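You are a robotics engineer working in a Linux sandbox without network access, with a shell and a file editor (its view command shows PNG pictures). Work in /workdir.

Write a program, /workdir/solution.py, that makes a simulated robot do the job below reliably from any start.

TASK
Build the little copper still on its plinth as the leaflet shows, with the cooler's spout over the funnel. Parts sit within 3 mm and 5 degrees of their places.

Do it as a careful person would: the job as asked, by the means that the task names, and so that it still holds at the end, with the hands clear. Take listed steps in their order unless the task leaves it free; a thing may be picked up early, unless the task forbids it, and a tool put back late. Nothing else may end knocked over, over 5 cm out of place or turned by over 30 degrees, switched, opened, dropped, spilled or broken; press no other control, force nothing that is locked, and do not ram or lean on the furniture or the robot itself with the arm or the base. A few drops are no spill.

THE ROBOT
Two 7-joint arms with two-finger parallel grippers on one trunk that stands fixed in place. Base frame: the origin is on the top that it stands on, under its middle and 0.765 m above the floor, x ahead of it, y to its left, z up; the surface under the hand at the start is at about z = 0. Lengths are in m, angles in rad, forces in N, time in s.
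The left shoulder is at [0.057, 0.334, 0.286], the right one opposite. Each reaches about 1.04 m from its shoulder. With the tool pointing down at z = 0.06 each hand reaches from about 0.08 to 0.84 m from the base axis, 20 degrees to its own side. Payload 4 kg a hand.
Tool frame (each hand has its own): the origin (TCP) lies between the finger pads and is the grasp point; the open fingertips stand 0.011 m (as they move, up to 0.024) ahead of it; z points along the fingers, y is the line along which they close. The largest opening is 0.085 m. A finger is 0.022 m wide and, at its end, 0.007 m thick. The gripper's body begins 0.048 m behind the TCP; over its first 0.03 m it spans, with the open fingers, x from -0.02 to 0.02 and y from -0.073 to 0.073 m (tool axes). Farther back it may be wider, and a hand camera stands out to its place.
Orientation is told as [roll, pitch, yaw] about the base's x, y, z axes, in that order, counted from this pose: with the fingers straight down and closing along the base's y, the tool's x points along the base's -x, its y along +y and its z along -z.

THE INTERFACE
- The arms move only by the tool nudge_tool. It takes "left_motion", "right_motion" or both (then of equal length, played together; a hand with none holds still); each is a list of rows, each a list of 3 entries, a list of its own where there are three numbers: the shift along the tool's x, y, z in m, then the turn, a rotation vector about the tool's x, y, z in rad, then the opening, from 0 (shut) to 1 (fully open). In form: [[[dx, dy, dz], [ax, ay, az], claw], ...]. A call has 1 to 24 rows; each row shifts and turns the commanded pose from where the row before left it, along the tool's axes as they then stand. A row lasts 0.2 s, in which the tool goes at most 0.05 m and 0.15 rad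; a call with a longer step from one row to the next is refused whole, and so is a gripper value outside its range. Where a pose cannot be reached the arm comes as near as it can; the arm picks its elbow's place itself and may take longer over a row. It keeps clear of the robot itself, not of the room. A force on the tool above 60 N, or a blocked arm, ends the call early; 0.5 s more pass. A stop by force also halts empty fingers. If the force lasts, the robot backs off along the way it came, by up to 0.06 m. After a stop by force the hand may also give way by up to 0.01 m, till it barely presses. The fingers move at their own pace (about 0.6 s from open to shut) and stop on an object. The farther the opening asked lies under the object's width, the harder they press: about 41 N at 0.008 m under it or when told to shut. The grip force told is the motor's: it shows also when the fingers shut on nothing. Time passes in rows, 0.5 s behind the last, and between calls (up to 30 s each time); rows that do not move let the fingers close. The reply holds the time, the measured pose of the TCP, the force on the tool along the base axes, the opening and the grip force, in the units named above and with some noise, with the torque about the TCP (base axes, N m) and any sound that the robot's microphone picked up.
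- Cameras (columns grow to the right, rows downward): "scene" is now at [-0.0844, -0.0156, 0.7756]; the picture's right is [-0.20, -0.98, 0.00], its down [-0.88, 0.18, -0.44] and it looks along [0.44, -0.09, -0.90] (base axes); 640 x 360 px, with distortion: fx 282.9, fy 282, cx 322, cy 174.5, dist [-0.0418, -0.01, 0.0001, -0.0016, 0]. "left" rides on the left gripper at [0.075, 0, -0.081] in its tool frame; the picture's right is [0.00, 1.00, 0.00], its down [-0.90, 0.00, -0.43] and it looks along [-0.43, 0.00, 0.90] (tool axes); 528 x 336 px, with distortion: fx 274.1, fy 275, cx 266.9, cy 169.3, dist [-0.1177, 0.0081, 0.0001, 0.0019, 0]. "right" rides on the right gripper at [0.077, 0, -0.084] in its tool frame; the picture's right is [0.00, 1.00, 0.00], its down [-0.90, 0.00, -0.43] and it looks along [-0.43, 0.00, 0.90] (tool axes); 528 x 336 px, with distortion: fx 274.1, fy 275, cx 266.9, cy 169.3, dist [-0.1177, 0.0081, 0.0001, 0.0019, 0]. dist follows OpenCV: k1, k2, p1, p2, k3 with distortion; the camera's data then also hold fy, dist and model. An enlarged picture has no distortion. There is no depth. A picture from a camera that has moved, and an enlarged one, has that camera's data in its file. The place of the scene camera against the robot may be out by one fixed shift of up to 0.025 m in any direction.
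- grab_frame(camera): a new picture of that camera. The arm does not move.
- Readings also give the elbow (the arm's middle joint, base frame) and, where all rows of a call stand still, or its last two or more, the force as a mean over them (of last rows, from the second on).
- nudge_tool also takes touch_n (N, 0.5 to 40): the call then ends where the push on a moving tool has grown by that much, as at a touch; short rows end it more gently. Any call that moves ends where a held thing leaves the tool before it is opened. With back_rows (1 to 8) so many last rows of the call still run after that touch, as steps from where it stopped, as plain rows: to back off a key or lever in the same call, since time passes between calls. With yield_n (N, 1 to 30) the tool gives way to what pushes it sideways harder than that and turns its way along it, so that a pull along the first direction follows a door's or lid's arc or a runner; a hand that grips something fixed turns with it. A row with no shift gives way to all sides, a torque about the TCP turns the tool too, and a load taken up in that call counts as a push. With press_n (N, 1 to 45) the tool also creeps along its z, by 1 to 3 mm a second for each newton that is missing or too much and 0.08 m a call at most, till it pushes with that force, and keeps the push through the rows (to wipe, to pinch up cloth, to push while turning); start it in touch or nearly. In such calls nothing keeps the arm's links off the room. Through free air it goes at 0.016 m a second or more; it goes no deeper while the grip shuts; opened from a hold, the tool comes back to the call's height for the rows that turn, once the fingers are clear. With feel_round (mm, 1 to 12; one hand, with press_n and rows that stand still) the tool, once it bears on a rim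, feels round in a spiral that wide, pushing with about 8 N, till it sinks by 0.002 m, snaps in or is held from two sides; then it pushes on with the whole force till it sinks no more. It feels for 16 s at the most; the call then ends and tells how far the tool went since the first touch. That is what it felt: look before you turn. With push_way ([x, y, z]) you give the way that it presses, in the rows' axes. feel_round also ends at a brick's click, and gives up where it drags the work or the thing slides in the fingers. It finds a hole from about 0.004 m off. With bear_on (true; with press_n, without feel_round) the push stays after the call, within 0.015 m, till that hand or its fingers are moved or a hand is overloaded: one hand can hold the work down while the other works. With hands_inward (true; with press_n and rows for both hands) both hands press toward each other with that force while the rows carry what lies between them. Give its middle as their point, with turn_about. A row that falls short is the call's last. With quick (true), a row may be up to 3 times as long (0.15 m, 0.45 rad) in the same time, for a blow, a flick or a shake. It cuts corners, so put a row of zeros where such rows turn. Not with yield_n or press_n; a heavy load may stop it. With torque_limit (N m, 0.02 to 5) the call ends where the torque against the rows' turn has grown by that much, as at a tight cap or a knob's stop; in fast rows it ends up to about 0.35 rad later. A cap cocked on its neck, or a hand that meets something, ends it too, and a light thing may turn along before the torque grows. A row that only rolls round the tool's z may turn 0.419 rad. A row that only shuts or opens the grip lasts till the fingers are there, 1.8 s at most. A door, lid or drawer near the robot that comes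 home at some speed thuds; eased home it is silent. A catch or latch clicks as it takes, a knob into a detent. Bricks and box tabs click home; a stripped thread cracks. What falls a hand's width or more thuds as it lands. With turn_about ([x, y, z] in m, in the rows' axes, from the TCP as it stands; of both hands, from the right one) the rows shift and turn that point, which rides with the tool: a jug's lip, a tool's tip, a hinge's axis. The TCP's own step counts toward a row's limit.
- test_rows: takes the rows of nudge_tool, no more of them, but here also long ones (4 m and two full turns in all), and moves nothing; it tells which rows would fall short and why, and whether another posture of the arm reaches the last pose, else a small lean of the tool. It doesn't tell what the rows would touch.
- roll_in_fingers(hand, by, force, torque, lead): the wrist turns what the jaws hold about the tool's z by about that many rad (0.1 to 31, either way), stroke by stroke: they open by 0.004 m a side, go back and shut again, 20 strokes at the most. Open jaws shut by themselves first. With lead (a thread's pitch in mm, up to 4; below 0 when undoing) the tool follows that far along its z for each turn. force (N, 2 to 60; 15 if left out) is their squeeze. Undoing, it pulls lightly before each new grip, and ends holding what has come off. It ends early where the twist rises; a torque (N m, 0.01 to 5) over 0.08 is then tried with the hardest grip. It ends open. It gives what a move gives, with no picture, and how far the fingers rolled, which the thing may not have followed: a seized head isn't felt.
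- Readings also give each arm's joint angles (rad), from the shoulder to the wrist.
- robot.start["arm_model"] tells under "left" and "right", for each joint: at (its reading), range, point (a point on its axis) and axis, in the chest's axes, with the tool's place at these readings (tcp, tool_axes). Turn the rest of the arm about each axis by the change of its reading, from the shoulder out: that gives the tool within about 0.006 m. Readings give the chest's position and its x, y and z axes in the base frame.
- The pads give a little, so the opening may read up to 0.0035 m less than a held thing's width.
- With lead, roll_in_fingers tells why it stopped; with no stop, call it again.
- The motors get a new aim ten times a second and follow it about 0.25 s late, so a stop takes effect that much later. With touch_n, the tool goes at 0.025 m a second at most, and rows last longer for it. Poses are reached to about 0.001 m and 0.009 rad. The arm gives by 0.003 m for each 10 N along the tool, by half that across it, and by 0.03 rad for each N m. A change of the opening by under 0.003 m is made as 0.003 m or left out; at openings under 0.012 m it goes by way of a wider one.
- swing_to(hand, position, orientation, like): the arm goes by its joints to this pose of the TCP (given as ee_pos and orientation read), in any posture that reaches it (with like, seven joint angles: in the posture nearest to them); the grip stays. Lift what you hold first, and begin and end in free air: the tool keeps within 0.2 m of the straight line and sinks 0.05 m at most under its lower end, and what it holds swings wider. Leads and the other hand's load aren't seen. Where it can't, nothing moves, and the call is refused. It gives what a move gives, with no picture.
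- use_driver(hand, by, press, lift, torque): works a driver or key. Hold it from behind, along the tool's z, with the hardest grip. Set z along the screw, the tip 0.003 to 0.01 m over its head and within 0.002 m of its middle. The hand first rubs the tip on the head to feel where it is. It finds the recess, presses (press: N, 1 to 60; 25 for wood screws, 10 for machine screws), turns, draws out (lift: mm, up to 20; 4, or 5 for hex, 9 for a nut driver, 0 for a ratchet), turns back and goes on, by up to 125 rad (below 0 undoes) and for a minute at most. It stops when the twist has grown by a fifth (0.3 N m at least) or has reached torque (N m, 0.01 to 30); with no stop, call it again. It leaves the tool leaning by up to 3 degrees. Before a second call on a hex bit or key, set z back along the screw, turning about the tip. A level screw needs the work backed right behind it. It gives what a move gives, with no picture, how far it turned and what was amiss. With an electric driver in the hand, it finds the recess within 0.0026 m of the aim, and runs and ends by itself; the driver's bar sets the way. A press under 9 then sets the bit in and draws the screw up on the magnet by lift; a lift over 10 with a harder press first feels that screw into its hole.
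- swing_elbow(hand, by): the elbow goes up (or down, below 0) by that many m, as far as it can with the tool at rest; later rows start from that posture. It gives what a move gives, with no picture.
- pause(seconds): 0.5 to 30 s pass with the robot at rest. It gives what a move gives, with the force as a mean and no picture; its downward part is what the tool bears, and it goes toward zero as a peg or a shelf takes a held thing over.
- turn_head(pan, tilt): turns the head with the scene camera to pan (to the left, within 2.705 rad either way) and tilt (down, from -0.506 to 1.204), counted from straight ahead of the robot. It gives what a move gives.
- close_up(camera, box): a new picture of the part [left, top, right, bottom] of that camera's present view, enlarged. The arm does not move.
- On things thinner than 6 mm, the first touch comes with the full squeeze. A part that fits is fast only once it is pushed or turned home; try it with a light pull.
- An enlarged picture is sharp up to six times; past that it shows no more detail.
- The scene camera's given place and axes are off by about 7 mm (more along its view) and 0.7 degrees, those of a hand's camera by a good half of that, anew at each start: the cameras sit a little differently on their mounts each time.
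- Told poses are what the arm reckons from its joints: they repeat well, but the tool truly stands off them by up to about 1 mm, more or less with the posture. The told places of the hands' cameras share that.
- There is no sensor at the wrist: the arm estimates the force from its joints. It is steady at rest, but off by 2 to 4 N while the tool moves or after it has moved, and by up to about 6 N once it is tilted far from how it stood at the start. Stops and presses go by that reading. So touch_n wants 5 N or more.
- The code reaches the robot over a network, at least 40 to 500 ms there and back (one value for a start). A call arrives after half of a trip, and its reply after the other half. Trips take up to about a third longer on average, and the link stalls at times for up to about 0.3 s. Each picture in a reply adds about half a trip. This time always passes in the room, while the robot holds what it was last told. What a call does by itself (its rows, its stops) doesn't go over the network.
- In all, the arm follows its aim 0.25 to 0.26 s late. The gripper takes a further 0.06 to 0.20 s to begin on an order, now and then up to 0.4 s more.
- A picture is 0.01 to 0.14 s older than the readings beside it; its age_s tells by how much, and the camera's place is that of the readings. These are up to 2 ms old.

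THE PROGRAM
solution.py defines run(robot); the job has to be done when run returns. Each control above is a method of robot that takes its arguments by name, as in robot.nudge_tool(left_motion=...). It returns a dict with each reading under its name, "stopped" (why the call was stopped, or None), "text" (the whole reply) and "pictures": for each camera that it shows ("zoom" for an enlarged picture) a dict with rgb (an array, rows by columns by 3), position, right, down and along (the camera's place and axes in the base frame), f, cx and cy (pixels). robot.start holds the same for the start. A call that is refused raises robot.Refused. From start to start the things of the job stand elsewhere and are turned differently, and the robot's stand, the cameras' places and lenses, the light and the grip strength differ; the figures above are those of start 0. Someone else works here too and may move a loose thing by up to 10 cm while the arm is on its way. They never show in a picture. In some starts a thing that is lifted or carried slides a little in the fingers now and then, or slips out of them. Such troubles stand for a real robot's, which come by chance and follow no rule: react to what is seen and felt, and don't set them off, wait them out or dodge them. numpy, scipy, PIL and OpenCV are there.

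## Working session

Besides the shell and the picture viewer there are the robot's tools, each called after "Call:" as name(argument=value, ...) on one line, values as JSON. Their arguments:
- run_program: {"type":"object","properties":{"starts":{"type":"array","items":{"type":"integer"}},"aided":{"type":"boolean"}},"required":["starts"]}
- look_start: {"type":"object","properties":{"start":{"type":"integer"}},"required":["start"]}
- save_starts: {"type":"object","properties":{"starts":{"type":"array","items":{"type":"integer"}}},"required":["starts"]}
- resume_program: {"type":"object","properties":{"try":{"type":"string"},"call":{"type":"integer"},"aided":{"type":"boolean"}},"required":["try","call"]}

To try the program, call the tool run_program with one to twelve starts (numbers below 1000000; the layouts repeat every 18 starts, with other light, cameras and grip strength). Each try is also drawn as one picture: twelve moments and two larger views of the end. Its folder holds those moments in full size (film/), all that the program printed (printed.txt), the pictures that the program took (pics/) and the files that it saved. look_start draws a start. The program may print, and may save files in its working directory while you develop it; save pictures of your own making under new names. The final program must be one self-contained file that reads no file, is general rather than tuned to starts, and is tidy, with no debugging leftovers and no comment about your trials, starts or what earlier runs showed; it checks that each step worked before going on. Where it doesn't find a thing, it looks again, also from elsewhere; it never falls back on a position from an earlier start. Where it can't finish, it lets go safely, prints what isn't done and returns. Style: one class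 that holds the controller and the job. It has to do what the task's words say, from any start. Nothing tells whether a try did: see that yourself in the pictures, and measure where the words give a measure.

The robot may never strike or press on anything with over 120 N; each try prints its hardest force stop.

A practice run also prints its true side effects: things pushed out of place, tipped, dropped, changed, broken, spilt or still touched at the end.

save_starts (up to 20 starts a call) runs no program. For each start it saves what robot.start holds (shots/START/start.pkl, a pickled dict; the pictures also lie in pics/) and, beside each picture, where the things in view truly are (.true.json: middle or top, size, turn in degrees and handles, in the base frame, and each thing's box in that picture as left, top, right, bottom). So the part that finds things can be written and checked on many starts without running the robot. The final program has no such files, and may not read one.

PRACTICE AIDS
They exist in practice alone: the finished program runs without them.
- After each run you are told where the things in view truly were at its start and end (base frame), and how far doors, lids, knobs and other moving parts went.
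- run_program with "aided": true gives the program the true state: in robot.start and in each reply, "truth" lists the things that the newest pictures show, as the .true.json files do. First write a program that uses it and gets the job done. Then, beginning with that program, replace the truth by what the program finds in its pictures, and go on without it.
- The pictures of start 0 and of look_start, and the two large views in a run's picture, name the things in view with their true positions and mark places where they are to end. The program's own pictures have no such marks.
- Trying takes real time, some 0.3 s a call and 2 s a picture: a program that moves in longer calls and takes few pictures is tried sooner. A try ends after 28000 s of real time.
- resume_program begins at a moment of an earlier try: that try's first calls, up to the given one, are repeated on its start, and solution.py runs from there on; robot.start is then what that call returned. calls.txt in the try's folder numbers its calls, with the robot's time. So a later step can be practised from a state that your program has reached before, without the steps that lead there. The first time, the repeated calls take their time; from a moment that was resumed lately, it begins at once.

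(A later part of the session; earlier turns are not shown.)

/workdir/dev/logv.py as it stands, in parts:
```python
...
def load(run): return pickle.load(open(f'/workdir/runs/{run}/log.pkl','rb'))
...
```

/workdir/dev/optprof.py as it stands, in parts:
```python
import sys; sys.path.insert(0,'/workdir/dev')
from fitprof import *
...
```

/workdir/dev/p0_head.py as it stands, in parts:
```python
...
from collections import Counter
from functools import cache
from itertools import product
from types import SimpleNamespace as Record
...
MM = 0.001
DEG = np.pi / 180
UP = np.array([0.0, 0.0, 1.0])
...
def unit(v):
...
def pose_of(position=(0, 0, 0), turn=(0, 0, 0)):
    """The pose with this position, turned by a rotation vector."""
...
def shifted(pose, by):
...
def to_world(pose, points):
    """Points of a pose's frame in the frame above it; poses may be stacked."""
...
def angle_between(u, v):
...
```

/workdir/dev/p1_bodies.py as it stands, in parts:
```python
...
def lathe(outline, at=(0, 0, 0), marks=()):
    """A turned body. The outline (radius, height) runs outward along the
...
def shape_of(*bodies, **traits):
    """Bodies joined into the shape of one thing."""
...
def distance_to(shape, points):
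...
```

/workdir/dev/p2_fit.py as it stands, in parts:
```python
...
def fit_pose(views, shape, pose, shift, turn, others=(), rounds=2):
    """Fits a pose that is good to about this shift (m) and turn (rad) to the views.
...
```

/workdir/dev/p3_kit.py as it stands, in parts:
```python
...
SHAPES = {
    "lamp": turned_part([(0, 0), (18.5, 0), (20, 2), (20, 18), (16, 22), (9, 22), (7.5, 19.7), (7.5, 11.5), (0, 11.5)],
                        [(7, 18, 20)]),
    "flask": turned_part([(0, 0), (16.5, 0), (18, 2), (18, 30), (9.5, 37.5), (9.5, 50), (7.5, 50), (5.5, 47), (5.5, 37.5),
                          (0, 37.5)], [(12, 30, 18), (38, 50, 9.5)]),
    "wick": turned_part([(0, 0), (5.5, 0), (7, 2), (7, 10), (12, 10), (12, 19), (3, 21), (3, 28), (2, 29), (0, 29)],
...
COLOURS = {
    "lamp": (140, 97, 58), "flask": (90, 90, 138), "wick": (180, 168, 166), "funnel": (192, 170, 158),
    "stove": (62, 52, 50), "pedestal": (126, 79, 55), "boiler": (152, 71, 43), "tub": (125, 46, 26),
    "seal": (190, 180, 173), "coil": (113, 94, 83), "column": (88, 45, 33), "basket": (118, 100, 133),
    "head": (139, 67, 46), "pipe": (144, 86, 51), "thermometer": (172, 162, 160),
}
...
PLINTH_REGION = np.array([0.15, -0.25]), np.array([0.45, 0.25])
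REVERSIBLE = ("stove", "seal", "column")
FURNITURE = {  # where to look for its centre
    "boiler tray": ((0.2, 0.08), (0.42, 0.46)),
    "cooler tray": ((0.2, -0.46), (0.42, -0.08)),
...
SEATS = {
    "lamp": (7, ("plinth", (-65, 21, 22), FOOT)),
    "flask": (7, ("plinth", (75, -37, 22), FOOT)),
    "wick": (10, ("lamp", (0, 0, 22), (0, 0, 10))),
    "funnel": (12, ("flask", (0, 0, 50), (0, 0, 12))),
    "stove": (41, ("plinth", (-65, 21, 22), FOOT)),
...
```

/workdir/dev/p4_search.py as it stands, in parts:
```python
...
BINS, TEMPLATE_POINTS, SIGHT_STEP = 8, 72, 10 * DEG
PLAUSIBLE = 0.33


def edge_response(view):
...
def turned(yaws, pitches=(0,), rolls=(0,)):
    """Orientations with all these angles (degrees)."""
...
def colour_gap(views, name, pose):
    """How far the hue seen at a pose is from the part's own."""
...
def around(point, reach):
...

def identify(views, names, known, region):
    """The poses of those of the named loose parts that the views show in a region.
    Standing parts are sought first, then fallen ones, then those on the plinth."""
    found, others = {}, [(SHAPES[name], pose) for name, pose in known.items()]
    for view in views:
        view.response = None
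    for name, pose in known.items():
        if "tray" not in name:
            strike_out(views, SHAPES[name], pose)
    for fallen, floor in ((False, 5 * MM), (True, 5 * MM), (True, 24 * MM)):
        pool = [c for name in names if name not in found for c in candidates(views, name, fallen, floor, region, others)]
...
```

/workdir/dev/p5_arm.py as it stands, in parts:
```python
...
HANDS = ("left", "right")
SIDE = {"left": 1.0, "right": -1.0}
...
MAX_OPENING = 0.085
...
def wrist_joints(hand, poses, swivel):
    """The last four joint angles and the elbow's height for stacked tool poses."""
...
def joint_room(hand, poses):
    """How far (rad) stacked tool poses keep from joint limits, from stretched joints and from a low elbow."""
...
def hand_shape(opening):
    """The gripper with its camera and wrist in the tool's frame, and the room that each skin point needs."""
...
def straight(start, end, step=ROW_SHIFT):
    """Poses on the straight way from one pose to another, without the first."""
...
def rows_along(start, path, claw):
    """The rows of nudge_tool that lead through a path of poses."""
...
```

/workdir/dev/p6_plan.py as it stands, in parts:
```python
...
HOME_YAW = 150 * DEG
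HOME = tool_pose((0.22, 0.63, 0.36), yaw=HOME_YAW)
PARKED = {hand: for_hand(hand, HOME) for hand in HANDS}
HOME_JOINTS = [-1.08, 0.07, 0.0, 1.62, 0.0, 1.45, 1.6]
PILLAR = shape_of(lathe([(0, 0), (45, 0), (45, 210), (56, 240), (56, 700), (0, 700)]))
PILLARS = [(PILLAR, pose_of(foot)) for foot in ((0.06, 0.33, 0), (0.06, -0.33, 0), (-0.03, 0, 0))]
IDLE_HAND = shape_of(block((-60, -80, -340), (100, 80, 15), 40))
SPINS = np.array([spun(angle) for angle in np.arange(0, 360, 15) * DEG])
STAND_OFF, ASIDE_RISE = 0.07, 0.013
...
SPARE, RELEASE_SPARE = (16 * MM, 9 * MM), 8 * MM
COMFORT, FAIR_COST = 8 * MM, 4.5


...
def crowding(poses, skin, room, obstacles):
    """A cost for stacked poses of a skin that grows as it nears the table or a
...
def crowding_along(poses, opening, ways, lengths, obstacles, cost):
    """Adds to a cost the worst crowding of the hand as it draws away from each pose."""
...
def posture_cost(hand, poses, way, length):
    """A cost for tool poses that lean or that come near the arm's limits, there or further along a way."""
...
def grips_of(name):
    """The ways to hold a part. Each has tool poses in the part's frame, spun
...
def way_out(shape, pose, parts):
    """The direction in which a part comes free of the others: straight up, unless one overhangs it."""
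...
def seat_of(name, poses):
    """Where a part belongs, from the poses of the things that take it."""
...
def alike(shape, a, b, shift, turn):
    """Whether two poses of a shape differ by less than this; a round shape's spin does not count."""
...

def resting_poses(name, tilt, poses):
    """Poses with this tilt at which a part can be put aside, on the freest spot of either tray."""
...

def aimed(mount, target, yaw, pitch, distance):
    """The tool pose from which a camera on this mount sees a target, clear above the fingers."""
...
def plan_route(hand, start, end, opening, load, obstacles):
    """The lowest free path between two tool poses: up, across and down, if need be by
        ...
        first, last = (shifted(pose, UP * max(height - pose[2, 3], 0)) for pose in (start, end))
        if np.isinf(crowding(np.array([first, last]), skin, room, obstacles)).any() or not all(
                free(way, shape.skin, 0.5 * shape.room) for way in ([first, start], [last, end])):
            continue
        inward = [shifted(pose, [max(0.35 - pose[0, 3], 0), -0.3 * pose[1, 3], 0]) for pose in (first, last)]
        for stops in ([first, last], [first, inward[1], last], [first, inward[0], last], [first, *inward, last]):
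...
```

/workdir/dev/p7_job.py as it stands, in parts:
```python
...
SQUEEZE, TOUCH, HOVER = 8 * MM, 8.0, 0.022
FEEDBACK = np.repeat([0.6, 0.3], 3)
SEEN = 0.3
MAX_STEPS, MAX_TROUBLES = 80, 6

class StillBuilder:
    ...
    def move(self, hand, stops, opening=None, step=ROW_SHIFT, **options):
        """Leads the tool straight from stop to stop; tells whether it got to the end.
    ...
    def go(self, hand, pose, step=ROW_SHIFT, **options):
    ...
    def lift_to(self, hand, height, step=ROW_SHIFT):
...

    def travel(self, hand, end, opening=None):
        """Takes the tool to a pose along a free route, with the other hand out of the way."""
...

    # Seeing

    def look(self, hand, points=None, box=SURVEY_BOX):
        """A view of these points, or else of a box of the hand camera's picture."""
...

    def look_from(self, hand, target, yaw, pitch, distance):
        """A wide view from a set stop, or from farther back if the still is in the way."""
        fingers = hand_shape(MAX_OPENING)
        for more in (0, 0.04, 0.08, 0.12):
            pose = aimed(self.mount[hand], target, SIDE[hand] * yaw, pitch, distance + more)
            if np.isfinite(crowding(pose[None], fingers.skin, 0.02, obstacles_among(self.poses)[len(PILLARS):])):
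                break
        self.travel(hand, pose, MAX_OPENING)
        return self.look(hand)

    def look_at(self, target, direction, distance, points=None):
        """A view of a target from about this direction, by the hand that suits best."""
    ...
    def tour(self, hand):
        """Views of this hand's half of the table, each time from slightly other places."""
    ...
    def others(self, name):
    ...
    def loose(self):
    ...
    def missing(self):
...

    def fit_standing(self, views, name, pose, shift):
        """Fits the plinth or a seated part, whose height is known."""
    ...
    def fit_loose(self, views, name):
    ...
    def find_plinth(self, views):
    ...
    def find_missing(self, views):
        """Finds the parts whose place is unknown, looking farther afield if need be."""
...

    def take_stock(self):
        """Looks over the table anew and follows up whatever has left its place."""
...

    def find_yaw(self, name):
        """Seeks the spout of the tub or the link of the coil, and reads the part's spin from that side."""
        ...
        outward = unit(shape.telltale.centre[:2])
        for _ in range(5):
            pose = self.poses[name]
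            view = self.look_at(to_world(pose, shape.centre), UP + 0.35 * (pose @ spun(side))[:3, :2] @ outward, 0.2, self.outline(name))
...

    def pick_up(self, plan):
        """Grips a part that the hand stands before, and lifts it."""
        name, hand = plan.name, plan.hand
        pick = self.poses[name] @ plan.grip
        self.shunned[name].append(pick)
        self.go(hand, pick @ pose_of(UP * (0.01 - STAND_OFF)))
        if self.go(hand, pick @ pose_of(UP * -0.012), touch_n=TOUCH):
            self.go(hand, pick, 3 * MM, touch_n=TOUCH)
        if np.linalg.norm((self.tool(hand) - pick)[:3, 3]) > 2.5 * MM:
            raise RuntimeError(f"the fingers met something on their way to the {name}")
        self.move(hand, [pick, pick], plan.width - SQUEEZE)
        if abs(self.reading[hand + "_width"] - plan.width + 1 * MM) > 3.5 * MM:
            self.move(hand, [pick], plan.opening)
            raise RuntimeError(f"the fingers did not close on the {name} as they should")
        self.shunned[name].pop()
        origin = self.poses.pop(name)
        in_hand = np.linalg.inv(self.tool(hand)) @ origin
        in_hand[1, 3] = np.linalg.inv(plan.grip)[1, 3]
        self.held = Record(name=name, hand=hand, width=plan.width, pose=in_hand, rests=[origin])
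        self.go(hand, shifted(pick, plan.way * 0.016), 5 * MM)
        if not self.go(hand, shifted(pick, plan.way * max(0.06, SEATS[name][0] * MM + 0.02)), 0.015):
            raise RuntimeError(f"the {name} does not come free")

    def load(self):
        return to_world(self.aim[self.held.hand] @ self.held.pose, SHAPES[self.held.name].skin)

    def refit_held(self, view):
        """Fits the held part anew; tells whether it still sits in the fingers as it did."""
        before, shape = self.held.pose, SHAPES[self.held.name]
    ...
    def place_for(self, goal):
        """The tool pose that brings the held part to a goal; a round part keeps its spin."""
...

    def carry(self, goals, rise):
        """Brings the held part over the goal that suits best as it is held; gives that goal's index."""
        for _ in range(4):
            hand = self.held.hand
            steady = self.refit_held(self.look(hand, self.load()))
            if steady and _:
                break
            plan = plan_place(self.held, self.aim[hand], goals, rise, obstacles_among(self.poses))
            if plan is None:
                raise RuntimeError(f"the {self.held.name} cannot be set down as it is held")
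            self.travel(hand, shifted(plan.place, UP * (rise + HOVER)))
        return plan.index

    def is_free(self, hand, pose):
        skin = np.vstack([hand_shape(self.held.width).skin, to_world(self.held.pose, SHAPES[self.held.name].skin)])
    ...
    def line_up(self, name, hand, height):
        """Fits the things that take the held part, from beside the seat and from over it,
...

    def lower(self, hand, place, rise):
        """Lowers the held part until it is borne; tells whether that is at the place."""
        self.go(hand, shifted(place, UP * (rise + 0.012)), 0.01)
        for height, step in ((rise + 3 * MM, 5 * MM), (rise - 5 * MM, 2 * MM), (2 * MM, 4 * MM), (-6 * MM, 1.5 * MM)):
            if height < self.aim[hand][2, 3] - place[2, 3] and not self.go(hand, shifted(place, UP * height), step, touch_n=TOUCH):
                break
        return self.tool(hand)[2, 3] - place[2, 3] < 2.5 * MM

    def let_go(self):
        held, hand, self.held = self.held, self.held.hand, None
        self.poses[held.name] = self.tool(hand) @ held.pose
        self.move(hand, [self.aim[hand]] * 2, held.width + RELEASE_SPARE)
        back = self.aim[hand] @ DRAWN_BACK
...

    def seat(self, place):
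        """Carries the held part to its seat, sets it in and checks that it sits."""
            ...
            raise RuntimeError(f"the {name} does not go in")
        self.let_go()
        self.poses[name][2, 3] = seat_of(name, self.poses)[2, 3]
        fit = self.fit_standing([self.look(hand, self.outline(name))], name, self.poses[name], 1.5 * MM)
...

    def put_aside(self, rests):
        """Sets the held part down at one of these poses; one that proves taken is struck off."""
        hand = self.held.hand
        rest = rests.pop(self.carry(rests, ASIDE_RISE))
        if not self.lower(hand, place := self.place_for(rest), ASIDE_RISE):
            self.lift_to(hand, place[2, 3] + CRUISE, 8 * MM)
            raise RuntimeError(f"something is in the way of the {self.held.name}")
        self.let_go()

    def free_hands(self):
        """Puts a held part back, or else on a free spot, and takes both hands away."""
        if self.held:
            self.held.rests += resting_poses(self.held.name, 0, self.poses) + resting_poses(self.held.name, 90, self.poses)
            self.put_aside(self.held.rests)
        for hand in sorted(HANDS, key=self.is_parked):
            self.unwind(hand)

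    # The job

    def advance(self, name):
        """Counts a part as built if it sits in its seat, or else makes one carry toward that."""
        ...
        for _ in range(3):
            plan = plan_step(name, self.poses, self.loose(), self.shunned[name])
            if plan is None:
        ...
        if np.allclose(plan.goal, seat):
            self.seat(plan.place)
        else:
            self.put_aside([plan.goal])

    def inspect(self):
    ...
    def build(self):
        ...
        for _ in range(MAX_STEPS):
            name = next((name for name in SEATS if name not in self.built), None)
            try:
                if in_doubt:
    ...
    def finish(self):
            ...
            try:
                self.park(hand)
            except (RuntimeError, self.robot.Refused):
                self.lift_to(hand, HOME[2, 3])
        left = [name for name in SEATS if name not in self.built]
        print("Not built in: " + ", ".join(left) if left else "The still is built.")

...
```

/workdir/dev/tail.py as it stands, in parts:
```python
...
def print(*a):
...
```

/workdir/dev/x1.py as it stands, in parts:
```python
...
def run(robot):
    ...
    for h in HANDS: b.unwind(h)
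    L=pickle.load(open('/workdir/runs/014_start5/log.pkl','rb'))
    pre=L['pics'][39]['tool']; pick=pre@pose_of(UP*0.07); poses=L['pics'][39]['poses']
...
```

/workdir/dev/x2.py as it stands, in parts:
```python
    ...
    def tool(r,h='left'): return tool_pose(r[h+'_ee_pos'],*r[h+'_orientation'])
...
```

```bash
cd /workdir && python - <<'E'
s=open('dev/p6_plan.py').read()
s=s.replace('''PILLAR = shape_of(lathe([(0, 0), (45, 0), (45, 210), (56, 240), (56, 700), (0, 700)]))''','''PILLAR = shape_of(lathe([(0, 0), (56, 0), (56, 700), (0, 700)]))''')
s=s.replace('''COMFORT, FAIR_COST = 8 * MM, 4.5
''','''COMFORT, FAIR_COST, REGRIP_COST = 8 * MM, 4.5, 1.0
TAKING, PUTTING = 0, 1
''')
a=s.index('def resting_poses'); b=s.index('def aimed')
s=s[:a]+'''def resting_poses(name, poses):
    """Poses at which a part can be put aside, on the freest spot of the bare table ahead of either tray."""
    shape, rests = SHAPES[name], []
    taken = cKDTree(np.vstack([to_world(pose, SHAPES[other].skin) for other, pose in poses.items() if other != name])[:, :2])
    turns = [turn for roll in RESTING_ROLLS.get(name, (0, -90))
             for turn in turned(range(0, 360, 45) if roll or not shape.round else [0], rolls=[roll])]
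    for tray, side in (("boiler tray", 1), ("cooler tray", -1)):
        grid = to_world(poses[tray], np.array(list(product(range(190, 301, 10), range(-20, 71, 10), [0]))) * [MM, side * MM, 0])
        free = taken.query(grid[:, :2])[0]
        best = np.argmax(np.minimum(free, 0.1) - 0.1 * grid[:, 0])
        for turn in turns if free[best] > shape.reach + 0.01 else ():
            rests.append(np.eye(4))
            rests[-1][:3] = np.c_[turn, grid[best] - turn @ shape.centre - UP * ((shape.skin - shape.centre) @ turn[2]).min()]
    return rests


def taking_costs(picks, width, way, obstacles, cost):
    """Adds to a cost the crowding of the hand as it comes to a part and lifts it, for each spare opening."""
    cost = crowding_along(picks, width, way, (0, 0.012, 0.03, 0.05), obstacles, cost)
    return np.array([crowding_along(picks, width + spare, -picks[:, :3, 2], (0, 0.01, 0.022, 0.036, 0.052, STAND_OFF),
                                    obstacles, cost + 0.4 * rank) for rank, spare in enumerate(SPARE)])


def placing_cost(places, width, rise, obstacles, cost):
    """Adds to a cost the crowding of the hand as it lowers a part, lets go and draws back."""
    cost = crowding_along(places, width, UP, np.linspace(0, rise, 4), obstacles, cost)
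    return crowding_along(places, width + RELEASE_SPARE, -places[:, :3, 2], (0, 0.015, 0.035, STAND_OFF), obstacles, cost)


def holding_costs(tools, grips, rise, shunned):
    """For tool poses by state, grip and spin: the costs of taking and of putting with either
    hand, and a first guess at the crowding, from the table alone. Grips like the
    shunned tool poses are taken only for want of others."""
    hands = [hand_shape(grip.width) for grip in grips]
    guess = np.stack([2 * crowding(tools[:, g].reshape(-1, 4, 4), hand.skin[hand.hull], hand.room[hand.hull], [])
                      .reshape(len(tools), -1) + 0.15 for g, hand in enumerate(hands)], axis=1)
    own = np.zeros(guess.shape) + [grip.cost for grip in grips]
    own[0] += sum(np.sum(tools[0, ..., :3, :3] * tried[:3, :3], axis=(-1, -2)) > 2.7 for tried in shunned)
    able = np.isfinite(guess + own) & (tools[..., 2, 2] < 0.2)
    poses, costs = tools[able], np.full((2, *able.shape, len(HANDS)), np.inf)
    for h, hand in enumerate(HANDS):
        costs[TAKING, able, h] = (own[able] + posture_cost(hand, poses, -poses[:, :3, 2], STAND_OFF)
                                  + 2 * np.maximum(-SIDE[hand] * poses[:, 1, 3], 0) + 0.03 * np.abs(wrist_joints(hand, poses, 0)[3]))
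        costs[PUTTING, able, h] = posture_cost(hand, poses, UP, rise + 0.05)
    return costs, guess


def cheapest_series(costs, goal):
    """The cost and the legs (from state, to state, hold) of the cheapest way from
    the first state to a goal, given the costs of taking and putting by state and hold."""
    taking, putting = costs.reshape(2, len(goal), -1)
    to_go = np.where(goal, 0, np.inf)
    for _ in range(4):
        landing = putting + (to_go + REGRIP_COST * ~goal)[:, None]
        leaving = taking + landing.min(axis=0)
        to_go = np.where(goal, 0, leaving.min(axis=1))
    state, legs = 0, []
    while np.isfinite(to_go[0]) and not goal[state]:
        hold = leaving[state].argmin()
        legs.append((state, state := landing[:, hold].argmin(), np.unravel_index(hold, costs.shape[2:])))
    return to_go[0], legs


def plan_carry(name, pose, goals, rise, obstacles, rests=(), shunned=(), limit=20):
    """The first carry of the best series that takes a part from its pose, if need be by way
    of rests, to one of the goals, onto which it is lowered by rise; None if all cost over
    the limit. Crowding is worked out only for the holds of the series that looks best so far."""
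    shape, grips, states = SHAPES[name], grips_of(name), np.array([pose, *rests, *goals])
    goal, way = np.arange(len(states)) > len(rests), way_out(shape, pose, [(s, p) for s, p in obstacles if s.grips])
    tools = states[:, None, None] @ np.array([grip.poses for grip in grips])
    plain, guess = holding_costs(tools, grips, rise, shunned)
    costs, checked = plain + guess[..., None], {}
    while True:
        cost, legs = cheapest_series(costs.min(axis=3, keepdims=True) if shape.round else costs, goal)
        holds = {(phase, leg[phase], leg[2][0]) for leg in legs for phase in (TAKING, PUTTING)}
        if cost > limit or holds <= checked.keys():
            break
        for key in holds - checked.keys():
            phase, state, g = key
            start = np.where(np.isfinite(plain[key]).any(axis=1), 0, np.inf)
            checked[key] = (placing_cost(tools[state, g], grips[g].width, rise if goal[state] else ASIDE_RISE, obstacles, start)[None]
                            if phase == PUTTING else taking_costs(tools[state, g], grips[g].width, UP if state else way, obstacles, start))
            costs[key] = plain[key] + checked[key].min(axis=0)[:, None]
    if cost > limit:
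        return None
    _, state, (g, spin, h) = legs[0]
    spin = costs[TAKING, 0, g, :, h].argmin() if shape.round else spin
    return Record(cost=cost, name=name, hand=HANDS[h], grip=grips[g].poses[spin], width=grips[g].width, way=way, goal=states[state],
                  opening=grips[g].width + SPARE[checked[TAKING, 0, g][:, spin].argmin()])


def plan_place(held, tool, goals, rise, obstacles):
    """The tool pose that best brings a part, as it is held, to one of the goals,
    with that goal's index; earlier goals are preferred. None if there is none."""
    shape = SHAPES[held.name]
    spins = SPINS if shape.round else SPINS[:1]
    in_hand = held.planned if alike(shape, held.planned, held.pose, 3 * MM, 4 * DEG) else held.pose
    places = np.concatenate([goal @ spins for goal in goals]) @ np.linalg.inv(in_hand)
    index = np.arange(len(places)) // len(spins)
    cost = posture_cost(held.hand, places, UP, rise + 0.05) + 2 * (index > 0) - 0.1 * np.sum(places[:, :3, :3] * tool[:3, :3], axis=(1, 2))
    cost = placing_cost(places, held.width, rise, obstacles, cost)
    return Record(place=places[cost.argmin()], index=index[cost.argmin()]) if np.isfinite(cost.min()) else None


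def obstacles_among(poses, *left_out):
    return PILLARS + [(SHAPES[name], pose) for name, pose in poses.items() if name not in left_out]


def plan_step(name, poses, loose, shunned):
    """The next carry toward seating a part: onto its seat if a fair grip allows it, else to a
    place where it can be gripped anew, else a carry of the loose part that is in the way."""
    pose, seat, rise = poses[name], seat_of(name, poses), SEATS[name][0] * MM

    def seating(*left_out):
        obstacles = obstacles_among(poses, name, *left_out)
        return (plan_carry(name, pose, [seat], rise, obstacles, (), shunned[name], FAIR_COST)
                or plan_carry(name, pose, [seat], rise, obstacles, resting_poses(name, poses), shunned[name]))

    if plan := seating():
        return plan
    gaps = {other: min(np.linalg.norm(poses[other][:2, 3] - p[:2, 3]) for p in (pose, seat)) - SHAPES[other].reach
            for other in loose if other != name}
    near = [other for other in sorted(gaps, key=gaps.get) if gaps[other] < 0.1]
    if not near or not seating(*near):
        return None
    plans = (plan_carry(other, poses[other], resting_poses(other, poses), ASIDE_RISE, obstacles_among(poses, other), (), shunned[other])
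             for other in chain(filter(seating, near), near))
    return next(filter(None, plans), None)


'''+s[b:]
open('dev/p6_plan.py','w').write(s)
s=open('dev/p0_head.py').read()
s=s.replace("from itertools import product","from itertools import chain, product")
open('dev/p0_head.py','w').write(s)
s=open('dev/p3_kit.py').read()
s=s.replace('''REVERSIBLE = ("stove", "seal", "column")
''','''REVERSIBLE = ("stove", "seal", "column")
RESTING_ROLLS = {"funnel": (-59, -90), "pedestal": (0, -83), "pipe": (-90, 90), "thermometer": (-90,)}  # others stand or lie level
''')
open('dev/p3_kit.py','w').write(s)
E
export OMP_NUM_THREADS=1 OPENBLAS_NUM_THREADS=1; cat > /tmp/w.py <<'E'
import sys; sys.path.insert(0,'/workdir/dev')
from logv import *
import time
from collections import defaultdict
for run,name in (('014_start12','wick'),('014_start3','flask'),('014_start5','funnel'),('014_start2','flask'),('013_start0','tub'),('013_start0','pipe')):
    L=load(run)
    p=next(p for p in L['pics'] if len(p['poses'])==19 and len(p['built'])==list(SEATS).index(name) and not p['held'])
    poses=dict(p['poses']); loose=[n for n in SEATS if n not in p['built']]
    grips_of(name)
    for k in range(5):
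        t=time.time(); pl=plan_step(name,poses,loose,defaultdict(list))
        if not pl: print(run,name,'None',time.time()-t); break
        pick=poses[pl.name]@pl.grip
        held=Record(name=pl.name,hand=pl.hand,width=pl.width,pose=np.linalg.inv(pl.grip),planned=np.linalg.inv(pl.grip))
        seated=np.allclose(pl.goal,seat_of(name,poses))
        pp=plan_place(held,pick,[pl.goal],SEATS[name][0]*MM if seated else ASIDE_RISE,obstacles_among(poses,pl.name))
        print(run,pl.name,pl.hand,'cost %.1f tilt %.0f>%.0f lean %.0f>%.0f'%(pl.cost,angle_between(poses[pl.name][:3,2],UP)/DEG,angle_between(pl.goal[:3,2],UP)/DEG,angle_between(pick[:3,2],-UP)/DEG,angle_between(pp.place[:3,2],-UP)/DEG),pl.goal[:3,3],'t %.1f'%(time.time()-t))
        poses[pl.name]=pl.goal
        if seated: break
E
python /tmp/w.py
```

```text
014_start12 wick None 1.0130138397216797
014_start3 flask left cost 4.1 tilt 90>90 lean 15>0 [0.5906 0.2334 0.0179] t 4.3
014_start3 flask left cost 2.3 tilt 90>0 lean 30>60 [ 0.2383 -0.1204  0.022 ] t 0.2
014_start5 funnel right cost 9.3 tilt 59>59 lean 46>46 [ 0.5377 -0.3648  0.0034] t 6.6
014_start5 funnel right cost 1.5 tilt 59>0 lean 14>45 [ 0.2471 -0.0594  0.06  ] t 0.2
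014_start2 flask right cost 1.7 tilt 54>0 lean 24>30 [ 0.2391 -0.0711  0.022 ] t 2.4
013_start0 tub right cost 0.0 tilt 0>0 lean 0>0 [ 0.305  -0.0575  0.095 ] t 0.3
013_start0 pipe right cost 0.2 tilt 0>0 lean 6>6 [0.3041 0.0116 0.1692] t 0.2
```

```bash
cd /workdir && export OMP_NUM_THREADS=1 OPENBLAS_NUM_THREADS=1; cat > /tmp/w2.py <<'E'
import sys; sys.path.insert(0,'/workdir/dev')
from logv import *
import time
L=load('014_start12'); name='wick'
p=next(p for p in L['pics'] if len(p['poses'])==19 and len(p['built'])==list(SEATS).index(name) and not p['held'])
poses=dict(p['poses']); P=poses[name]
print(P[:3,3],P[:3,2],to_world(P,SHAPES[name].skin)[:,2].min(),poses['stove'][:3,3],poses['boiler tray'][:3,3])
R=resting_poses(name,poses); print(len(R))
seat=seat_of(name,poses)
for out in ([],['stove'],[n for n in SEATS if n not in p['built']],list(poses)):
    obs=obstacles_among(poses,name,*out)
    t=time.time(); pl=plan_carry(name,P,[seat],0.01,obs,R); print(len(out),pl and pl.cost,time.time()-t)
for r in R[:9]:
    obs=obstacles_among(poses,name)
    a=plan_carry(name,P,[r],0.01,obstacles_among(poses,name,'stove')); b=plan_carry(name,r,[seat],0.01,obs); print(r[:3,3],r[:3,2],a and a.cost,b and b.cost)
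E
python /tmp/w2.py
```

```text
[0.1475 0.3108 0.022 ] [-0.7032  0.0296 -0.7104] 1.1396741778774144e-07 [0.1852 0.377  0.0072] [ 0.311   0.2832 -0.    ]
18
0 None 1.6230981349945068
1 None 0.8533036708831787
13 None 0.7353379726409912
19 None 0.5445683002471924
[ 0.6117  0.317  -0.0001] [0. 0. 1.] None 2.3626536078475886
[0.6117 0.3025 0.0119] [0. 1. 0.] None None
[0.622  0.3067 0.0119] [-0.7071  0.7071  0.    ] None None
[0.6262 0.317  0.0119] [-1.  0.  0.] None None
[0.622  0.3272 0.0119] [-0.7071 -0.7071  0.    ] None None
[0.6117 0.3315 0.0119] [-0. -1.  0.] None None
[0.6015 0.3272 0.0119] [ 0.7071 -0.7071  0.    ] None None
[0.5972 0.317  0.0119] [ 1. -0.  0.] None None
[0.6015 0.3067 0.0119] [0.7071 0.7071 0.    ] None None
```

```bash
cd /workdir && export OMP_NUM_THREADS=1 OPENBLAS_NUM_THREADS=1; cat > /tmp/t.py <<'E'
import sys; sys.path.insert(0,'/workdir/dev')
from core import *
for n in SEATS:
    if n=='pipe': continue
    sh=SHAPES[n]; sk=sh.skin if n!='tub' else sh.bodies[0].skin
    g=np.stack(np.meshgrid(*[np.arange(a,b,0.001) for a,b in zip(sh.low,sh.high)]),-1).reshape(-1,3)
    cz=g[distance_to(sh,g)<0.0003][:,2].mean(); cs=sk[:,2].mean()
    pr=np.c_[np.hypot(*sk[:,:2].T),sk[:,2]]
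    if n=='coil': pr=np.array([[24.7,2],[24.7,48.5],[9.6,74],[22,0.6]])*MM
    H=ConvexHull(np.round(np.vstack([pr,pr*[-1,1]]),6)); out=[]
    for (a,b),eq in zip(H.points[H.simplices],H.equations):
        if eq[0]<-1e-6: continue
        t=unit(b-a); m=[]
        for c in (cz,cs):
            c=np.array([0,c]); h=-(eq[:2]@c+eq[2]); m.append(min(np.arctan2((c-a)@t,h),np.arctan2((b-c)@t,h))/DEG)
        if max(m)>-1: out.append('%.0f(%.0f,%.0f)'%(np.arccos(-eq[1])/DEG,*m))
    print(n,'com %.0f %.0f'%(cz*1000,cs*1000),sorted(out,key=lambda s:int(s.split('(')[0])))
E
python /tmp/t.py
```

```text
lamp com 10 11 ['0(62,59)', '90(22,19)', '180(53,56)']
flask com 19 23 ['0(41,36)', '90(32,22)', '113(-9,1)', '180(17,19)']
wick com 13 13 ['0(23,24)', '58(19,20)', '90(13,12)', '135(18,17)', '180(7,7)']
funnel com 17 19 ['0(13,12)', '59(42,36)', '180(53,57)']
stove com 26 26 ['0(48,48)', '90(42,42)', '180(47,47)']
pedestal com 43 50 ['0(21,18)', '83(51,42)', '180(35,41)']
boiler com 30 37 ['0(38,33)', '36(-2,4)', '50(-6,2)', '71(-6,3)', '79(-8,1)', '105(3,-6)', '123(14,24)', '180(25,29)']
tub com 25 31 ['0(38,33)', '38(-0,5)', '90(32,40)', '180(35,39)']
seal com 4 4 ['0(82,81)', '90(8,9)', '180(80,80)']
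coil com 35 36 ['0(33,32)', '90(29,27)', '121(2,4)', '180(14,14)']
column com 23 22 ['0(50,50)', '90(40,40)', '180(49,49)']
basket com 14 18 ['0(56,50)', '57(1,-1)', '90(26,18)', '124(9,17)', '180(6,7)']
head com 23 23 ['0(44,43)', '59(3,3)', '119(24,25)', '180(15,15)']
thermometer com 17 15 ['0(7,7)', '52(26,32)', '90(12,6)', '180(64,60)']
```

```bash
cd /workdir && python - <<'E'
s=open('dev/p3_kit.py').read()
a=s.index('RESTING_ROLLS'); b=s.index('FURNITURE = ')
s=s[:a]+'''RESTING_TILTS = {  # degrees at which a part can be left on the table
    **dict.fromkeys(COLOURS, (0, 90, 180)), "wick": (0, 58, 90, 135), "funnel": (59, 90, 180), "pedestal": (0, 83, 180),
    "boiler": (0, 123, 180), "seal": (0,), "basket": (0, 90, 124), "head": (0, 119, 180), "pipe": (90, -90),
    "thermometer": (52, 90, 180),
}
'''+s[b:]
open('dev/p3_kit.py','w').write(s)
s=open('dev/p6_plan.py').read()
s=s.replace('''    turns = [turn for roll in RESTING_ROLLS.get(name, (0, -90))
             for turn in turned(range(0, 360, 45) if roll or not shape.round else [0], rolls=[roll])]
''','''    turns = [turn for tilt in RESTING_TILTS[name]
             for turn in turned([0] if shape.round and tilt % 180 == 0 else range(0, 360, 45), rolls=[-tilt])]
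''')
s=s.replace("    for _ in range(4):\n        landing","    for _ in range(5):\n        landing")
open('dev/p6_plan.py','w').write(s)
E
export OMP_NUM_THREADS=1 OPENBLAS_NUM_THREADS=1; python /tmp/w.py
```

```text
014_start12 stove left cost 1.1 tilt 14>0 lean 31>30 [ 0.6117  0.317  -0.0001] t 11.9
014_start12 wick right cost 17.9 tilt 135>135 lean 30>30 [ 0.5453 -0.3581  0.0219] t 4.2
014_start12 wick right cost 12.0 tilt 135>90 lean 30>15 [ 0.5484 -0.3611  0.012 ] t 3.8
014_start12 wick right cost 8.3 tilt 90>58 lean 15>17 [ 0.5381 -0.3386  0.0049] t 4.8
014_start12 wick right cost 5.4 tilt 58>0 lean 58>0 [0.2871 0.0817 0.034 ] t 4.4
014_start3 flask left cost 4.1 tilt 90>90 lean 15>0 [0.5906 0.2334 0.0179] t 4.3
014_start3 flask left cost 2.3 tilt 90>0 lean 30>60 [ 0.2383 -0.1204  0.022 ] t 0.2
014_start5 funnel right cost 9.3 tilt 59>59 lean 46>46 [ 0.5377 -0.3648  0.0034] t 6.7
014_start5 funnel right cost 1.5 tilt 59>0 lean 14>45 [ 0.2471 -0.0594  0.06  ] t 0.3
014_start2 flask right cost 1.7 tilt 54>0 lean 24>30 [ 0.2391 -0.0711  0.022 ] t 2.6
013_start0 tub right cost 0.0 tilt 0>0 lean 0>0 [ 0.305  -0.0575  0.095 ] t 0.4
013_start0 pipe right cost 0.2 tilt 0>0 lean 6>6 [0.3041 0.0116 0.1692] t 0.2
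```

```bash
cd /workdir && python - <<'E'
s=open('dev/p7_job.py').read()
def rep(a,b,n=1):
    global s
    assert s.count(a)==n,(a,s.count(a)); s=s.replace(a,b)
def section(a,b,new):
    global s
    i=s.index(a); j=s.index(b,i); s=s[:i]+new+s[j:]
rep("MAX_STEPS, MAX_TROUBLES = 80, 6","MAX_STEPS, MAX_TROUBLES = 64, 6")
section("    def travel(","    # Seeing",'''    def can_follow(self, hand, stops):
        rows = rows_along(self.aim[hand], stops, self.opening[hand] / MAX_OPENING)
        return "fall short" not in self.robot.test_rows(**{hand + "_motion": rows})["text"]

    def travel(self, hand, end, opening=None):
        """Takes the tool to a pose along a free route, with the other hand out of the way."""
        other = HANDS[hand == "left"]
        if end is not PARKED[hand]:
            self.park(other)
            if np.abs(self.reading[hand + "_joint angles"][:3]).max() > WOUND_UP and not self.holds(hand):
                self.park(hand)
        opening = opening or self.opening[hand]
        load = to_world(self.held.pose, SHAPES[self.held.name].skin) if self.holds(hand) else np.zeros((0, 3))
        width = self.held.width if self.holds(hand) else max(opening, self.opening[hand])
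        route = plan_route(hand, self.aim[hand], end, width, load, obstacles_among(self.poses) + [(IDLE_HAND, self.aim[other])])
        if route is None:
            raise RuntimeError(f"the {hand} hand finds no free way")
        if not self.move(hand, route, opening):
            raise RuntimeError(f"the {hand} arm fell short of where it was sent")

    def is_parked(self, hand):
        return np.linalg.norm((self.aim[hand] - PARKED[hand])[:3, 3]) < 0.02

    def park(self, hand):
        """Takes an empty hand out of the way, and its arm back to its home posture."""
        if not self.is_parked(hand):
            with suppress(RuntimeError):
                self.travel(hand, PARKED[hand])
        if not self.is_parked(hand) or np.abs(np.subtract(self.reading[hand + "_joint angles"], HOME_JOINTS)).max() > 0.8:
            self.unwind(hand)

    def unwind(self, hand):
        """Lifts an empty hand clear of everything and swings the arm to its home posture."""
        self.lift_to(hand, HOME[2, 3] + 0.02, 0.02)
        self.reading = self.robot.swing_to(hand=hand, position=PARKED[hand][:3, 3].tolist(), like=HOME_JOINTS,
                                           orientation=[0.0, 0.0, SIDE[hand] * HOME_YAW])
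        self.aim[hand] = self.tool(hand)

''')
rep("FEEDBACK = np.repeat([0.6, 0.3], 3)\n","FEEDBACK = np.repeat([0.6, 0.3], 3)\nWOUND_UP = 2.3\n")
section("    def look_from(","    def look_at(",'''    def look_from(self, hand, target, yaw, pitch, distance):
        """A wide view from a set stop, or from the nearest one that the arm and the still allow."""
        fingers = hand_shape(MAX_OPENING)
        poses = np.array([aimed(self.mount[hand], target, SIDE[hand] * (yaw + turn), pitch, distance + more)
                          for more, turn in product((0, 0.04, 0.08, 0.12), (0, 15, -15, 30, -30))])
        free = np.isfinite(crowding(poses, fingers.skin, 0.02, obstacles_among(self.poses)[len(PILLARS):]))
        self.travel(hand, poses[np.argmax(free & (joint_room(hand, poses) > 0.03))], MAX_OPENING)
        return self.look(hand)

''')
section("    def take_stock(","    def find_yaw(",'''    def find_at_seat(self, name):
        """Looks whether a lost part has fallen into its seat, or onto it."""
        shape, seat = SHAPES[name], seat_of(name, self.poses)
        views = [self.look_at(to_world(seat, shape.centre), np.array([-0.3, side, 1]), 0.24) for side in (0.4, -0.4)]
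        fit = self.fit_standing(views, name, seat, 1.5 * MM)
        if fit.support > SEEN + 0.2 and colour_gap(views, name, fit.pose) < 0.5:
            self.poses[name] = fit.pose
        else:
            stages = [(True, seat[2, 3] + SEATS[name][0] * MM * share) for share in (0.3, 1)]
            self.poses.update(identify(views, [name], self.poses, around(seat[:3, 3], 0.04), stages))

    def take_stock(self):
        """Looks over the table anew and follows up whatever has left its place."""
        views = self.tour("left") + self.tour("right")
        before = self.poses["plinth"]
        fit = self.fit_standing(views, "plinth", before, 2 * MM)
        if fit.support < SEEN + 0.1:
            fit = fit_pose(views, SHAPES["plinth"], self.find_plinth(views), [5 * MM, 5 * MM, 0.05 * MM], [0.001, 0.001, 0.05], rounds=3)
        if fit.support > SEEN + 0.1:
            for name in ["plinth", *self.built]:
                self.poses[name] = fit.pose @ np.linalg.inv(before) @ self.poses[name]
        for name in self.built[::-1]:
            fit = self.fit_standing(views, name, self.poses[name], 2 * MM)
            if fit.count > 300 and fit.support < SEEN - 0.1:
                self.built.remove(name)
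        for name in self.loose():
            fit = self.fit_loose(views, name)
            if fit.support > SEEN:
                self.poses[name] = fit.pose
            elif fit.count > 100:
                del self.poses[name]
        if self.next_part() in self.missing():
            self.find_at_seat(self.next_part())
        self.find_missing(views)

''')
rep('''    def fit_standing(''','''    def next_part(self):
        return next((name for name in SEATS if name not in self.built), None)

    def fit_standing(''')
section("    def pick_up(","    def load(",'''    def pick_up(self, plan):
        """Grips a part that the hand stands before, and lifts it."""
        name, hand = plan.name, plan.hand
        pick, before = self.poses[name] @ plan.grip, self.aim[hand]
        lifted = shifted(pick, plan.way * max(0.06, SEATS[name][0] * MM + 0.02))
        self.shunned[name].append(pick)
        if not self.can_follow(hand, [pick, *straight(pick, lifted, 0.015)]):
            raise RuntimeError(f"the {hand} arm cannot lift the {name} that way")
        self.go(hand, pick @ pose_of(UP * (0.01 - STAND_OFF)))
        if self.go(hand, pick @ pose_of(UP * -0.012), touch_n=TOUCH):
            self.go(hand, pick, 3 * MM, touch_n=TOUCH)
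        if np.linalg.norm((self.tool(hand) - pick)[:3, 3]) > 2.5 * MM:
            self.go(hand, before, 0.01)
            raise RuntimeError(f"the fingers met something on their way to the {name}")
        self.move(hand, [pick, pick], plan.width - SQUEEZE)
        if abs(self.reading[hand + "_width"] - plan.width + 1 * MM) > 3.5 * MM:
            self.move(hand, [pick, pick], plan.opening)
            self.go(hand, before, 0.01)
            raise RuntimeError(f"the fingers did not close on the {name} as they should")
        origin, planned = self.poses.pop(name), np.linalg.inv(plan.grip)
        in_hand = np.linalg.inv(self.tool(hand)) @ origin
        in_hand[1, 3] = planned[1, 3]
        self.held = Record(name=name, hand=hand, width=plan.width, pose=in_hand, planned=planned, origin=origin)
        self.go(hand, shifted(pick, plan.way * 0.016), 5 * MM)
        if not self.go(hand, lifted, 0.015):
            raise RuntimeError(f"the {name} does not come free")

''')
section("    def carry(","    def is_free(",'''    def carry(self, goals, rise):
        """Brings the held part over the goal that suits best as it is held; gives that goal's index."""
        hand = self.held.hand
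        self.refit_held(self.look(hand, self.load()))
        plan = plan_place(self.held, self.aim[hand], goals, rise, obstacles_among(self.poses))
        if plan is None:
            raise RuntimeError(f"the {self.held.name} cannot be set down as it is held")
        self.travel(hand, shifted(plan.place, UP * (rise + HOVER)))
        return plan.index

''')
section("    def seat(","        self.let_go()\n        self.poses[name][2, 3]",'''    def seat(self):
        """Carries the held part to its seat, sets it in and checks that it sits."""
        name, hand, steady = self.held.name, self.held.hand, False
        rise = SEATS[name][0] * MM
        for _ in range(5):
            if not steady:
                self.carry([seat_of(name, self.poses)], rise)
            steady = self.line_up(name, hand, rise + HOVER)
            if steady and self.lower(hand, self.place_for(seat_of(name, self.poses)), rise):
                break
        else:
            raise RuntimeError(f"the {name} does not go in")
''')
section("    def lower(","    def let_go(",'''    def lower(self, hand, place, rise):
        """Lowers the held part until it is borne and tells whether that is at the place; if not, lifts it again."""
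        self.go(hand, shifted(place, UP * (rise + 0.012)), 0.01)
        for height, step in ((rise + 3 * MM, 5 * MM), (rise - 5 * MM, 2 * MM), (2 * MM, 4 * MM), (-6 * MM, 1.5 * MM)):
            if height < self.aim[hand][2, 3] - place[2, 3] and not self.go(hand, shifted(place, UP * height), step, touch_n=TOUCH):
                break
        down = self.tool(hand)[2, 3] - place[2, 3] < np.clip(0.4 * rise, 3 * MM, 4.5 * MM)
        if not down:
            self.lift_to(hand, place[2, 3] + rise + HOVER, 8 * MM)
        return down

''')
section("    def put_aside(","    # The job",'''    def put_aside(self, rests):
        """Sets the held part down at one of these poses, the first if it can; a spot that proves taken is struck off."""
        name, hand = self.held.name, self.held.hand
        for _ in range(4):
            rest = rests[self.carry(rests, ASIDE_RISE)]
            if self.refit_held(self.look(hand, self.load())):
                if self.lower(hand, self.place_for(rest), ASIDE_RISE):
                    return self.let_go()
                rests = [other for other in rests if not alike(SHAPES[name], other, rest, 0.05, np.inf)] or rests
        raise RuntimeError(f"the {name} cannot be put down")

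    def free_hands(self):
        """Puts a held part back, or else on a free spot, and takes both hands away."""
        if self.held:
            origin, self.held.origin = self.held.origin, []
            self.put_aside(origin + resting_poses(self.held.name, self.poses))
        for hand in sorted(HANDS, key=self.is_parked):
            self.park(hand) if self.poses else self.unwind(hand)

''')
rep("planned=planned, origin=origin)","planned=planned, origin=[origin])")
rep("self.loose(), self.shunned[name])","self.loose(), self.shunned)")
rep('''            self.seat(plan.place)
        else:
            self.put_aside([plan.goal])
''','''            self.seat()
        else:
            self.put_aside([plan.goal, *resting_poses(plan.name, self.poses)])
        self.shunned[plan.name].clear()
''')
rep("            name = next((name for name in SEATS if name not in self.built), None)\n            try","            name = self.next_part()\n            try")
rep('''            try:
                self.park(hand)
            except (RuntimeError, self.robot.Refused):
                self.lift_to(hand, HOME[2, 3])
''','''            with suppress(self.robot.Refused):
                self.park(hand)
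''')
open('dev/p7_job.py','w').write(s)

s=open('dev/p0_head.py').read()
rep("from functools","from contextlib import suppress\nfrom functools")
open('dev/p0_head.py','w').write(s)

s=open('dev/p4_search.py').read()
rep("def identify(views, names, known, region):\n    \"\"\"The poses of those of the named loose parts that the views show in a region.\n    Standing parts are sought first, then fallen ones, then those on the plinth.\"\"\"",
    "def identify(views, names, known, region, stages=STAGES):\n    \"\"\"The poses of those of the named loose parts that the views show in a region.\"\"\"")
rep("for fallen, floor in ((False, 5 * MM), (True, 5 * MM), (True, 24 * MM)):","for fallen, floor in stages:")
rep("PLAUSIBLE = 0.33\n","PLAUSIBLE = 0.33\nSTAGES = (False, 5 * MM), (True, 5 * MM), (True, 24 * MM)  # whether fallen, and on what height\n")
open('dev/p4_search.py','w').write(s)

s=open('dev/p6_plan.py').read()
rep("shunned=(), limit=20):","shunned=(), limit=30):")
rep('''        if np.isinf(crowding(np.array([first, last]), skin, room, obstacles)).any() or not all(
                free(way, shape.skin, 0.5 * shape.room) for way in ([first, start], [last, end])):
            continue
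''','''        if not (np.isfinite(crowding(np.array([first, last]), skin, room, obstacles)).all()
                and free([first, start], shape.skin, 0.5 * shape.room) and free([last, end], skin, np.r_[0.5 * shape.room, 0 * load[:, 0]])):
            continue
''')
open('dev/p6_plan.py','w').write(s)
E
grep -n "PLAN pipe" -A42 runs/014_start11/log.txt | cut -c1-200 | head -60
```

```text
605: 937.5 c491 PLAN pipe right cost 0.2 w 11 open 27 lean 6>6 goal [287.8   13.97 169.22] real 1411
606- 949.2 c492   move r 24  ok z 170.0 err [-0.25 -0.01  0.21] [1.94 0.05 2.25] F [-0.1 -0.6  0.7] w 27.5/0 
607- 949.2 c493   look r #139 f 212
608- 949.2 c493  unmoved 
609- 949.2 c494   look r #140 f 341
610- 949.2 c494  loose pipe sup 0.56 n 363 [ 0.64  0.94 -1.85] [ 2.06 -0.03  0.03] tilt 2.0 truth d [ 1.75  0.95 -2.85] tilt 0 yaw -89.0
611- 950.8 c495   move r 1  ok z 158.6 err [-0.15  0.05  0.33] [ 3.01  1.48 -5.19] F [ 0.2 -0.6  1.1] w 27.5/0 
612- 953.4 c496   move r 1 touch ok z 110.9 err [0.2  0.26 0.52] [ 1.01  1.43 -7.19] F [1.  0.4 0.1] w 27.5/0 
613- 955.1 c497   move r 1 touch ok z 97.2 err [ 0.46 -0.02 -1.21] [ 1.24 -7.54  4.43] F [ 0.5 -0.5  1.5] w 27.5/0 
614- 956.1 c498   move r 2  ok z 98.6 err [0.46 0.18 0.19] [ 1.24 -7.54  4.43] F [ 1.5 -0.4  1.2] w 11.9/22 
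615- 957.6 c499   move r 1  ok z 114.5 err [-0.04 -0.02  0.09] [ 1.01  1.43 -5.19] F [ 0.9 -0.9 -1.6] w 11.9/22 
616- 958.9 c500   move r 1  ok z 159.1 err [-0.24 -0.32  0.69] [ 1.01  1.43 -5.19] F [ 0.1  0.  -0.6] w 11.9/22 
617- 958.9 c501   look r #141 f 255
618- 958.9 c501  held pipe sup 0.70 n 213 [ 0.07  1.36 -1.8 ] [-2.27  2.03 -0.95] truth d [ 1.33 -0.08 -0.86] tilt 3 yaw -88.0
619- 965.8 c503   move r 26  ok z 294.6 err [ 0.36 -0.18  0.2 ] [-4.16 -0.72 -1.65] F [ 1.5 -0.7 -1.4] w 11.9/22 
620- 966.8 c504   move r 1  ok z 291.9 err [-0.32  0.22 -0.97] [1.31 3.33 5.5 ] F [ 1.3  0.1 -1.3] w 11.9/22 
621- 966.8 c505   look r #142 f 212
622- 968.1 c506   move r 1  ok z 292.8 err [-0.39  0.54 -0.07] [-0.63 -2.33 -1.9 ] F [ 1.1  0.7 -2. ] w 11.9/22 
623- 968.1 c507   look r #143 f 215
624- 968.1 c507  standing head sup 0.54 n 67 [-0.06  0.17 -0.  ] [ 0. -0.  0.] truth d [1.51 0.   0.09] tilt 0 yaw -62.0
625- 968.1 c507  standing coil sup 0.49 n 977 [-0.14 -0.16 -0.  ] [-0.36 -0.37 -0.  ] truth d [1.13 0.24 0.16] tilt 0 yaw 71.0
626- 968.1 c507  held pipe sup 0.62 n 193 [ 0.57  0.47 -3.  ] [ 0.21 -0.61 -0.13] truth d [0.7  0.22 2.14] tilt 1 yaw 72.0
627- 968.1 c508   look r #144 f 252
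628- 968.1 c508  held pipe sup 0.65 n 190 [-0.03  0.06 -0.  ] [-0.01  0.01  0.  ] truth d [ 0.75 -0.04  1.34] tilt 1 yaw 72.0
629- 970.7 c509   move r 5  ok z 290.1 err [ 0.18 -0.78  0.25] [ 1.33  1.55 -0.81] F [ 0.4  0.4 -0.3] w 11.9/22 
630- 970.7 c510   look r #145 f 251
631- 970.7 c510  held pipe sup 0.64 n 192 [0.   0.01 0.03] [-0.03 -0.03 -0.01] truth d [0.75 0.43 1.58] tilt 1 yaw 72.0
632- 972.1 c511   move r 1  ok z 289.7 err [ 0.56  0.36 -0.18] [ 0.68  1.13 -0.73] F [ 0.1 -0.7 -1.8] w 11.9/22 
633- 972.1 c512   look r #146 f 212
634- 973.5 c513   move r 1  ok z 289.0 err [ 0.06  0.16 -0.88] [-2.45  4.32 -0.58] F [ 0.2 -0.5 -0.4] w 11.9/22 
635- 973.5 c514   look r #147 f 213
636- 973.5 c514  standing head sup 0.64 n 65 [-0.15  0.14  0.  ] [-0.  0.  0.] truth d [1.36 0.15 0.09] tilt 0 yaw -62.0
637- 973.5 c514  standing coil sup 0.52 n 924 [-0.27 -0.18 -0.  ] [-0.32 -0.18 -0.01] truth d [0.86 0.06 0.16] tilt 0 yaw 71.0
638- 973.5 c514  held pipe sup 0.60 n 191 [-0.01 -0.01 -0.02] [-0.02 -0.05 -0.03] truth d [0.39 0.14 1.5 ] tilt 1 yaw 72.0
639- 974.9 c515   move r 1  ok z 280.2 err [ 0.52 -0.39  0.35] [ 0.4   2.87 -3.45] F [ 0.4 -0.4 -1.6] w 11.9/22 
640- 976.0 c516   move r 1 touch ok z 271.4 err [ 0.12 -0.29  0.55] [-1.49  3.53 -1.46] F [ 1.2 -0.3 -2. ] w 11.9/22 
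641- 977.6 c517   move r 1 touch ok z 262.3 err [-0.38  0.11 -0.55] [-3.44 -2.14  3.08] F [ 1.5 -2.5 -0.2] w 11.9/23 
642- 978.5 c518   move r 1 touch ok z 259.8 err [-0.08  0.01  0.95] [-6.9   0.11  2.16] F [ 1.1 -2.1  1.8] w 11.9/22 
643- 980.1 c519   move r 1 touch SHORT stopped in row 5 (right hand): the force on the tool changed by as much as  z 259.7 err [0.62 0.41 8.85] [ 4.48 -0.64  1.39] F [ 1.9 -2.  -0.1] w 11.9/22 [0.443,
644- 980.1 c519  LOWER pipe above 2.8 lateral [0.62 0.41] F [ 1.9 -2.  -0.1] truth d [-0.05 -0.21  2.09] tilt 0 yaw 72.0
645- 981.6 c520   move r 1  ok z 290.4 err [ 0.27 -0.19  0.55] [ 4.91 -2.22  2.6 ] F [-0.3 -2.4 -1.5] w 11.9/23 
646- 982.7 c521   move r 1  ok z 289.1 err [-0.   -0.27 -0.75] [ 3.83 -2.52  2.23] F [ 1.6 -1.  -1.2] w 11.9/22 
647- 982.7 c522   look r #148 f 212
```

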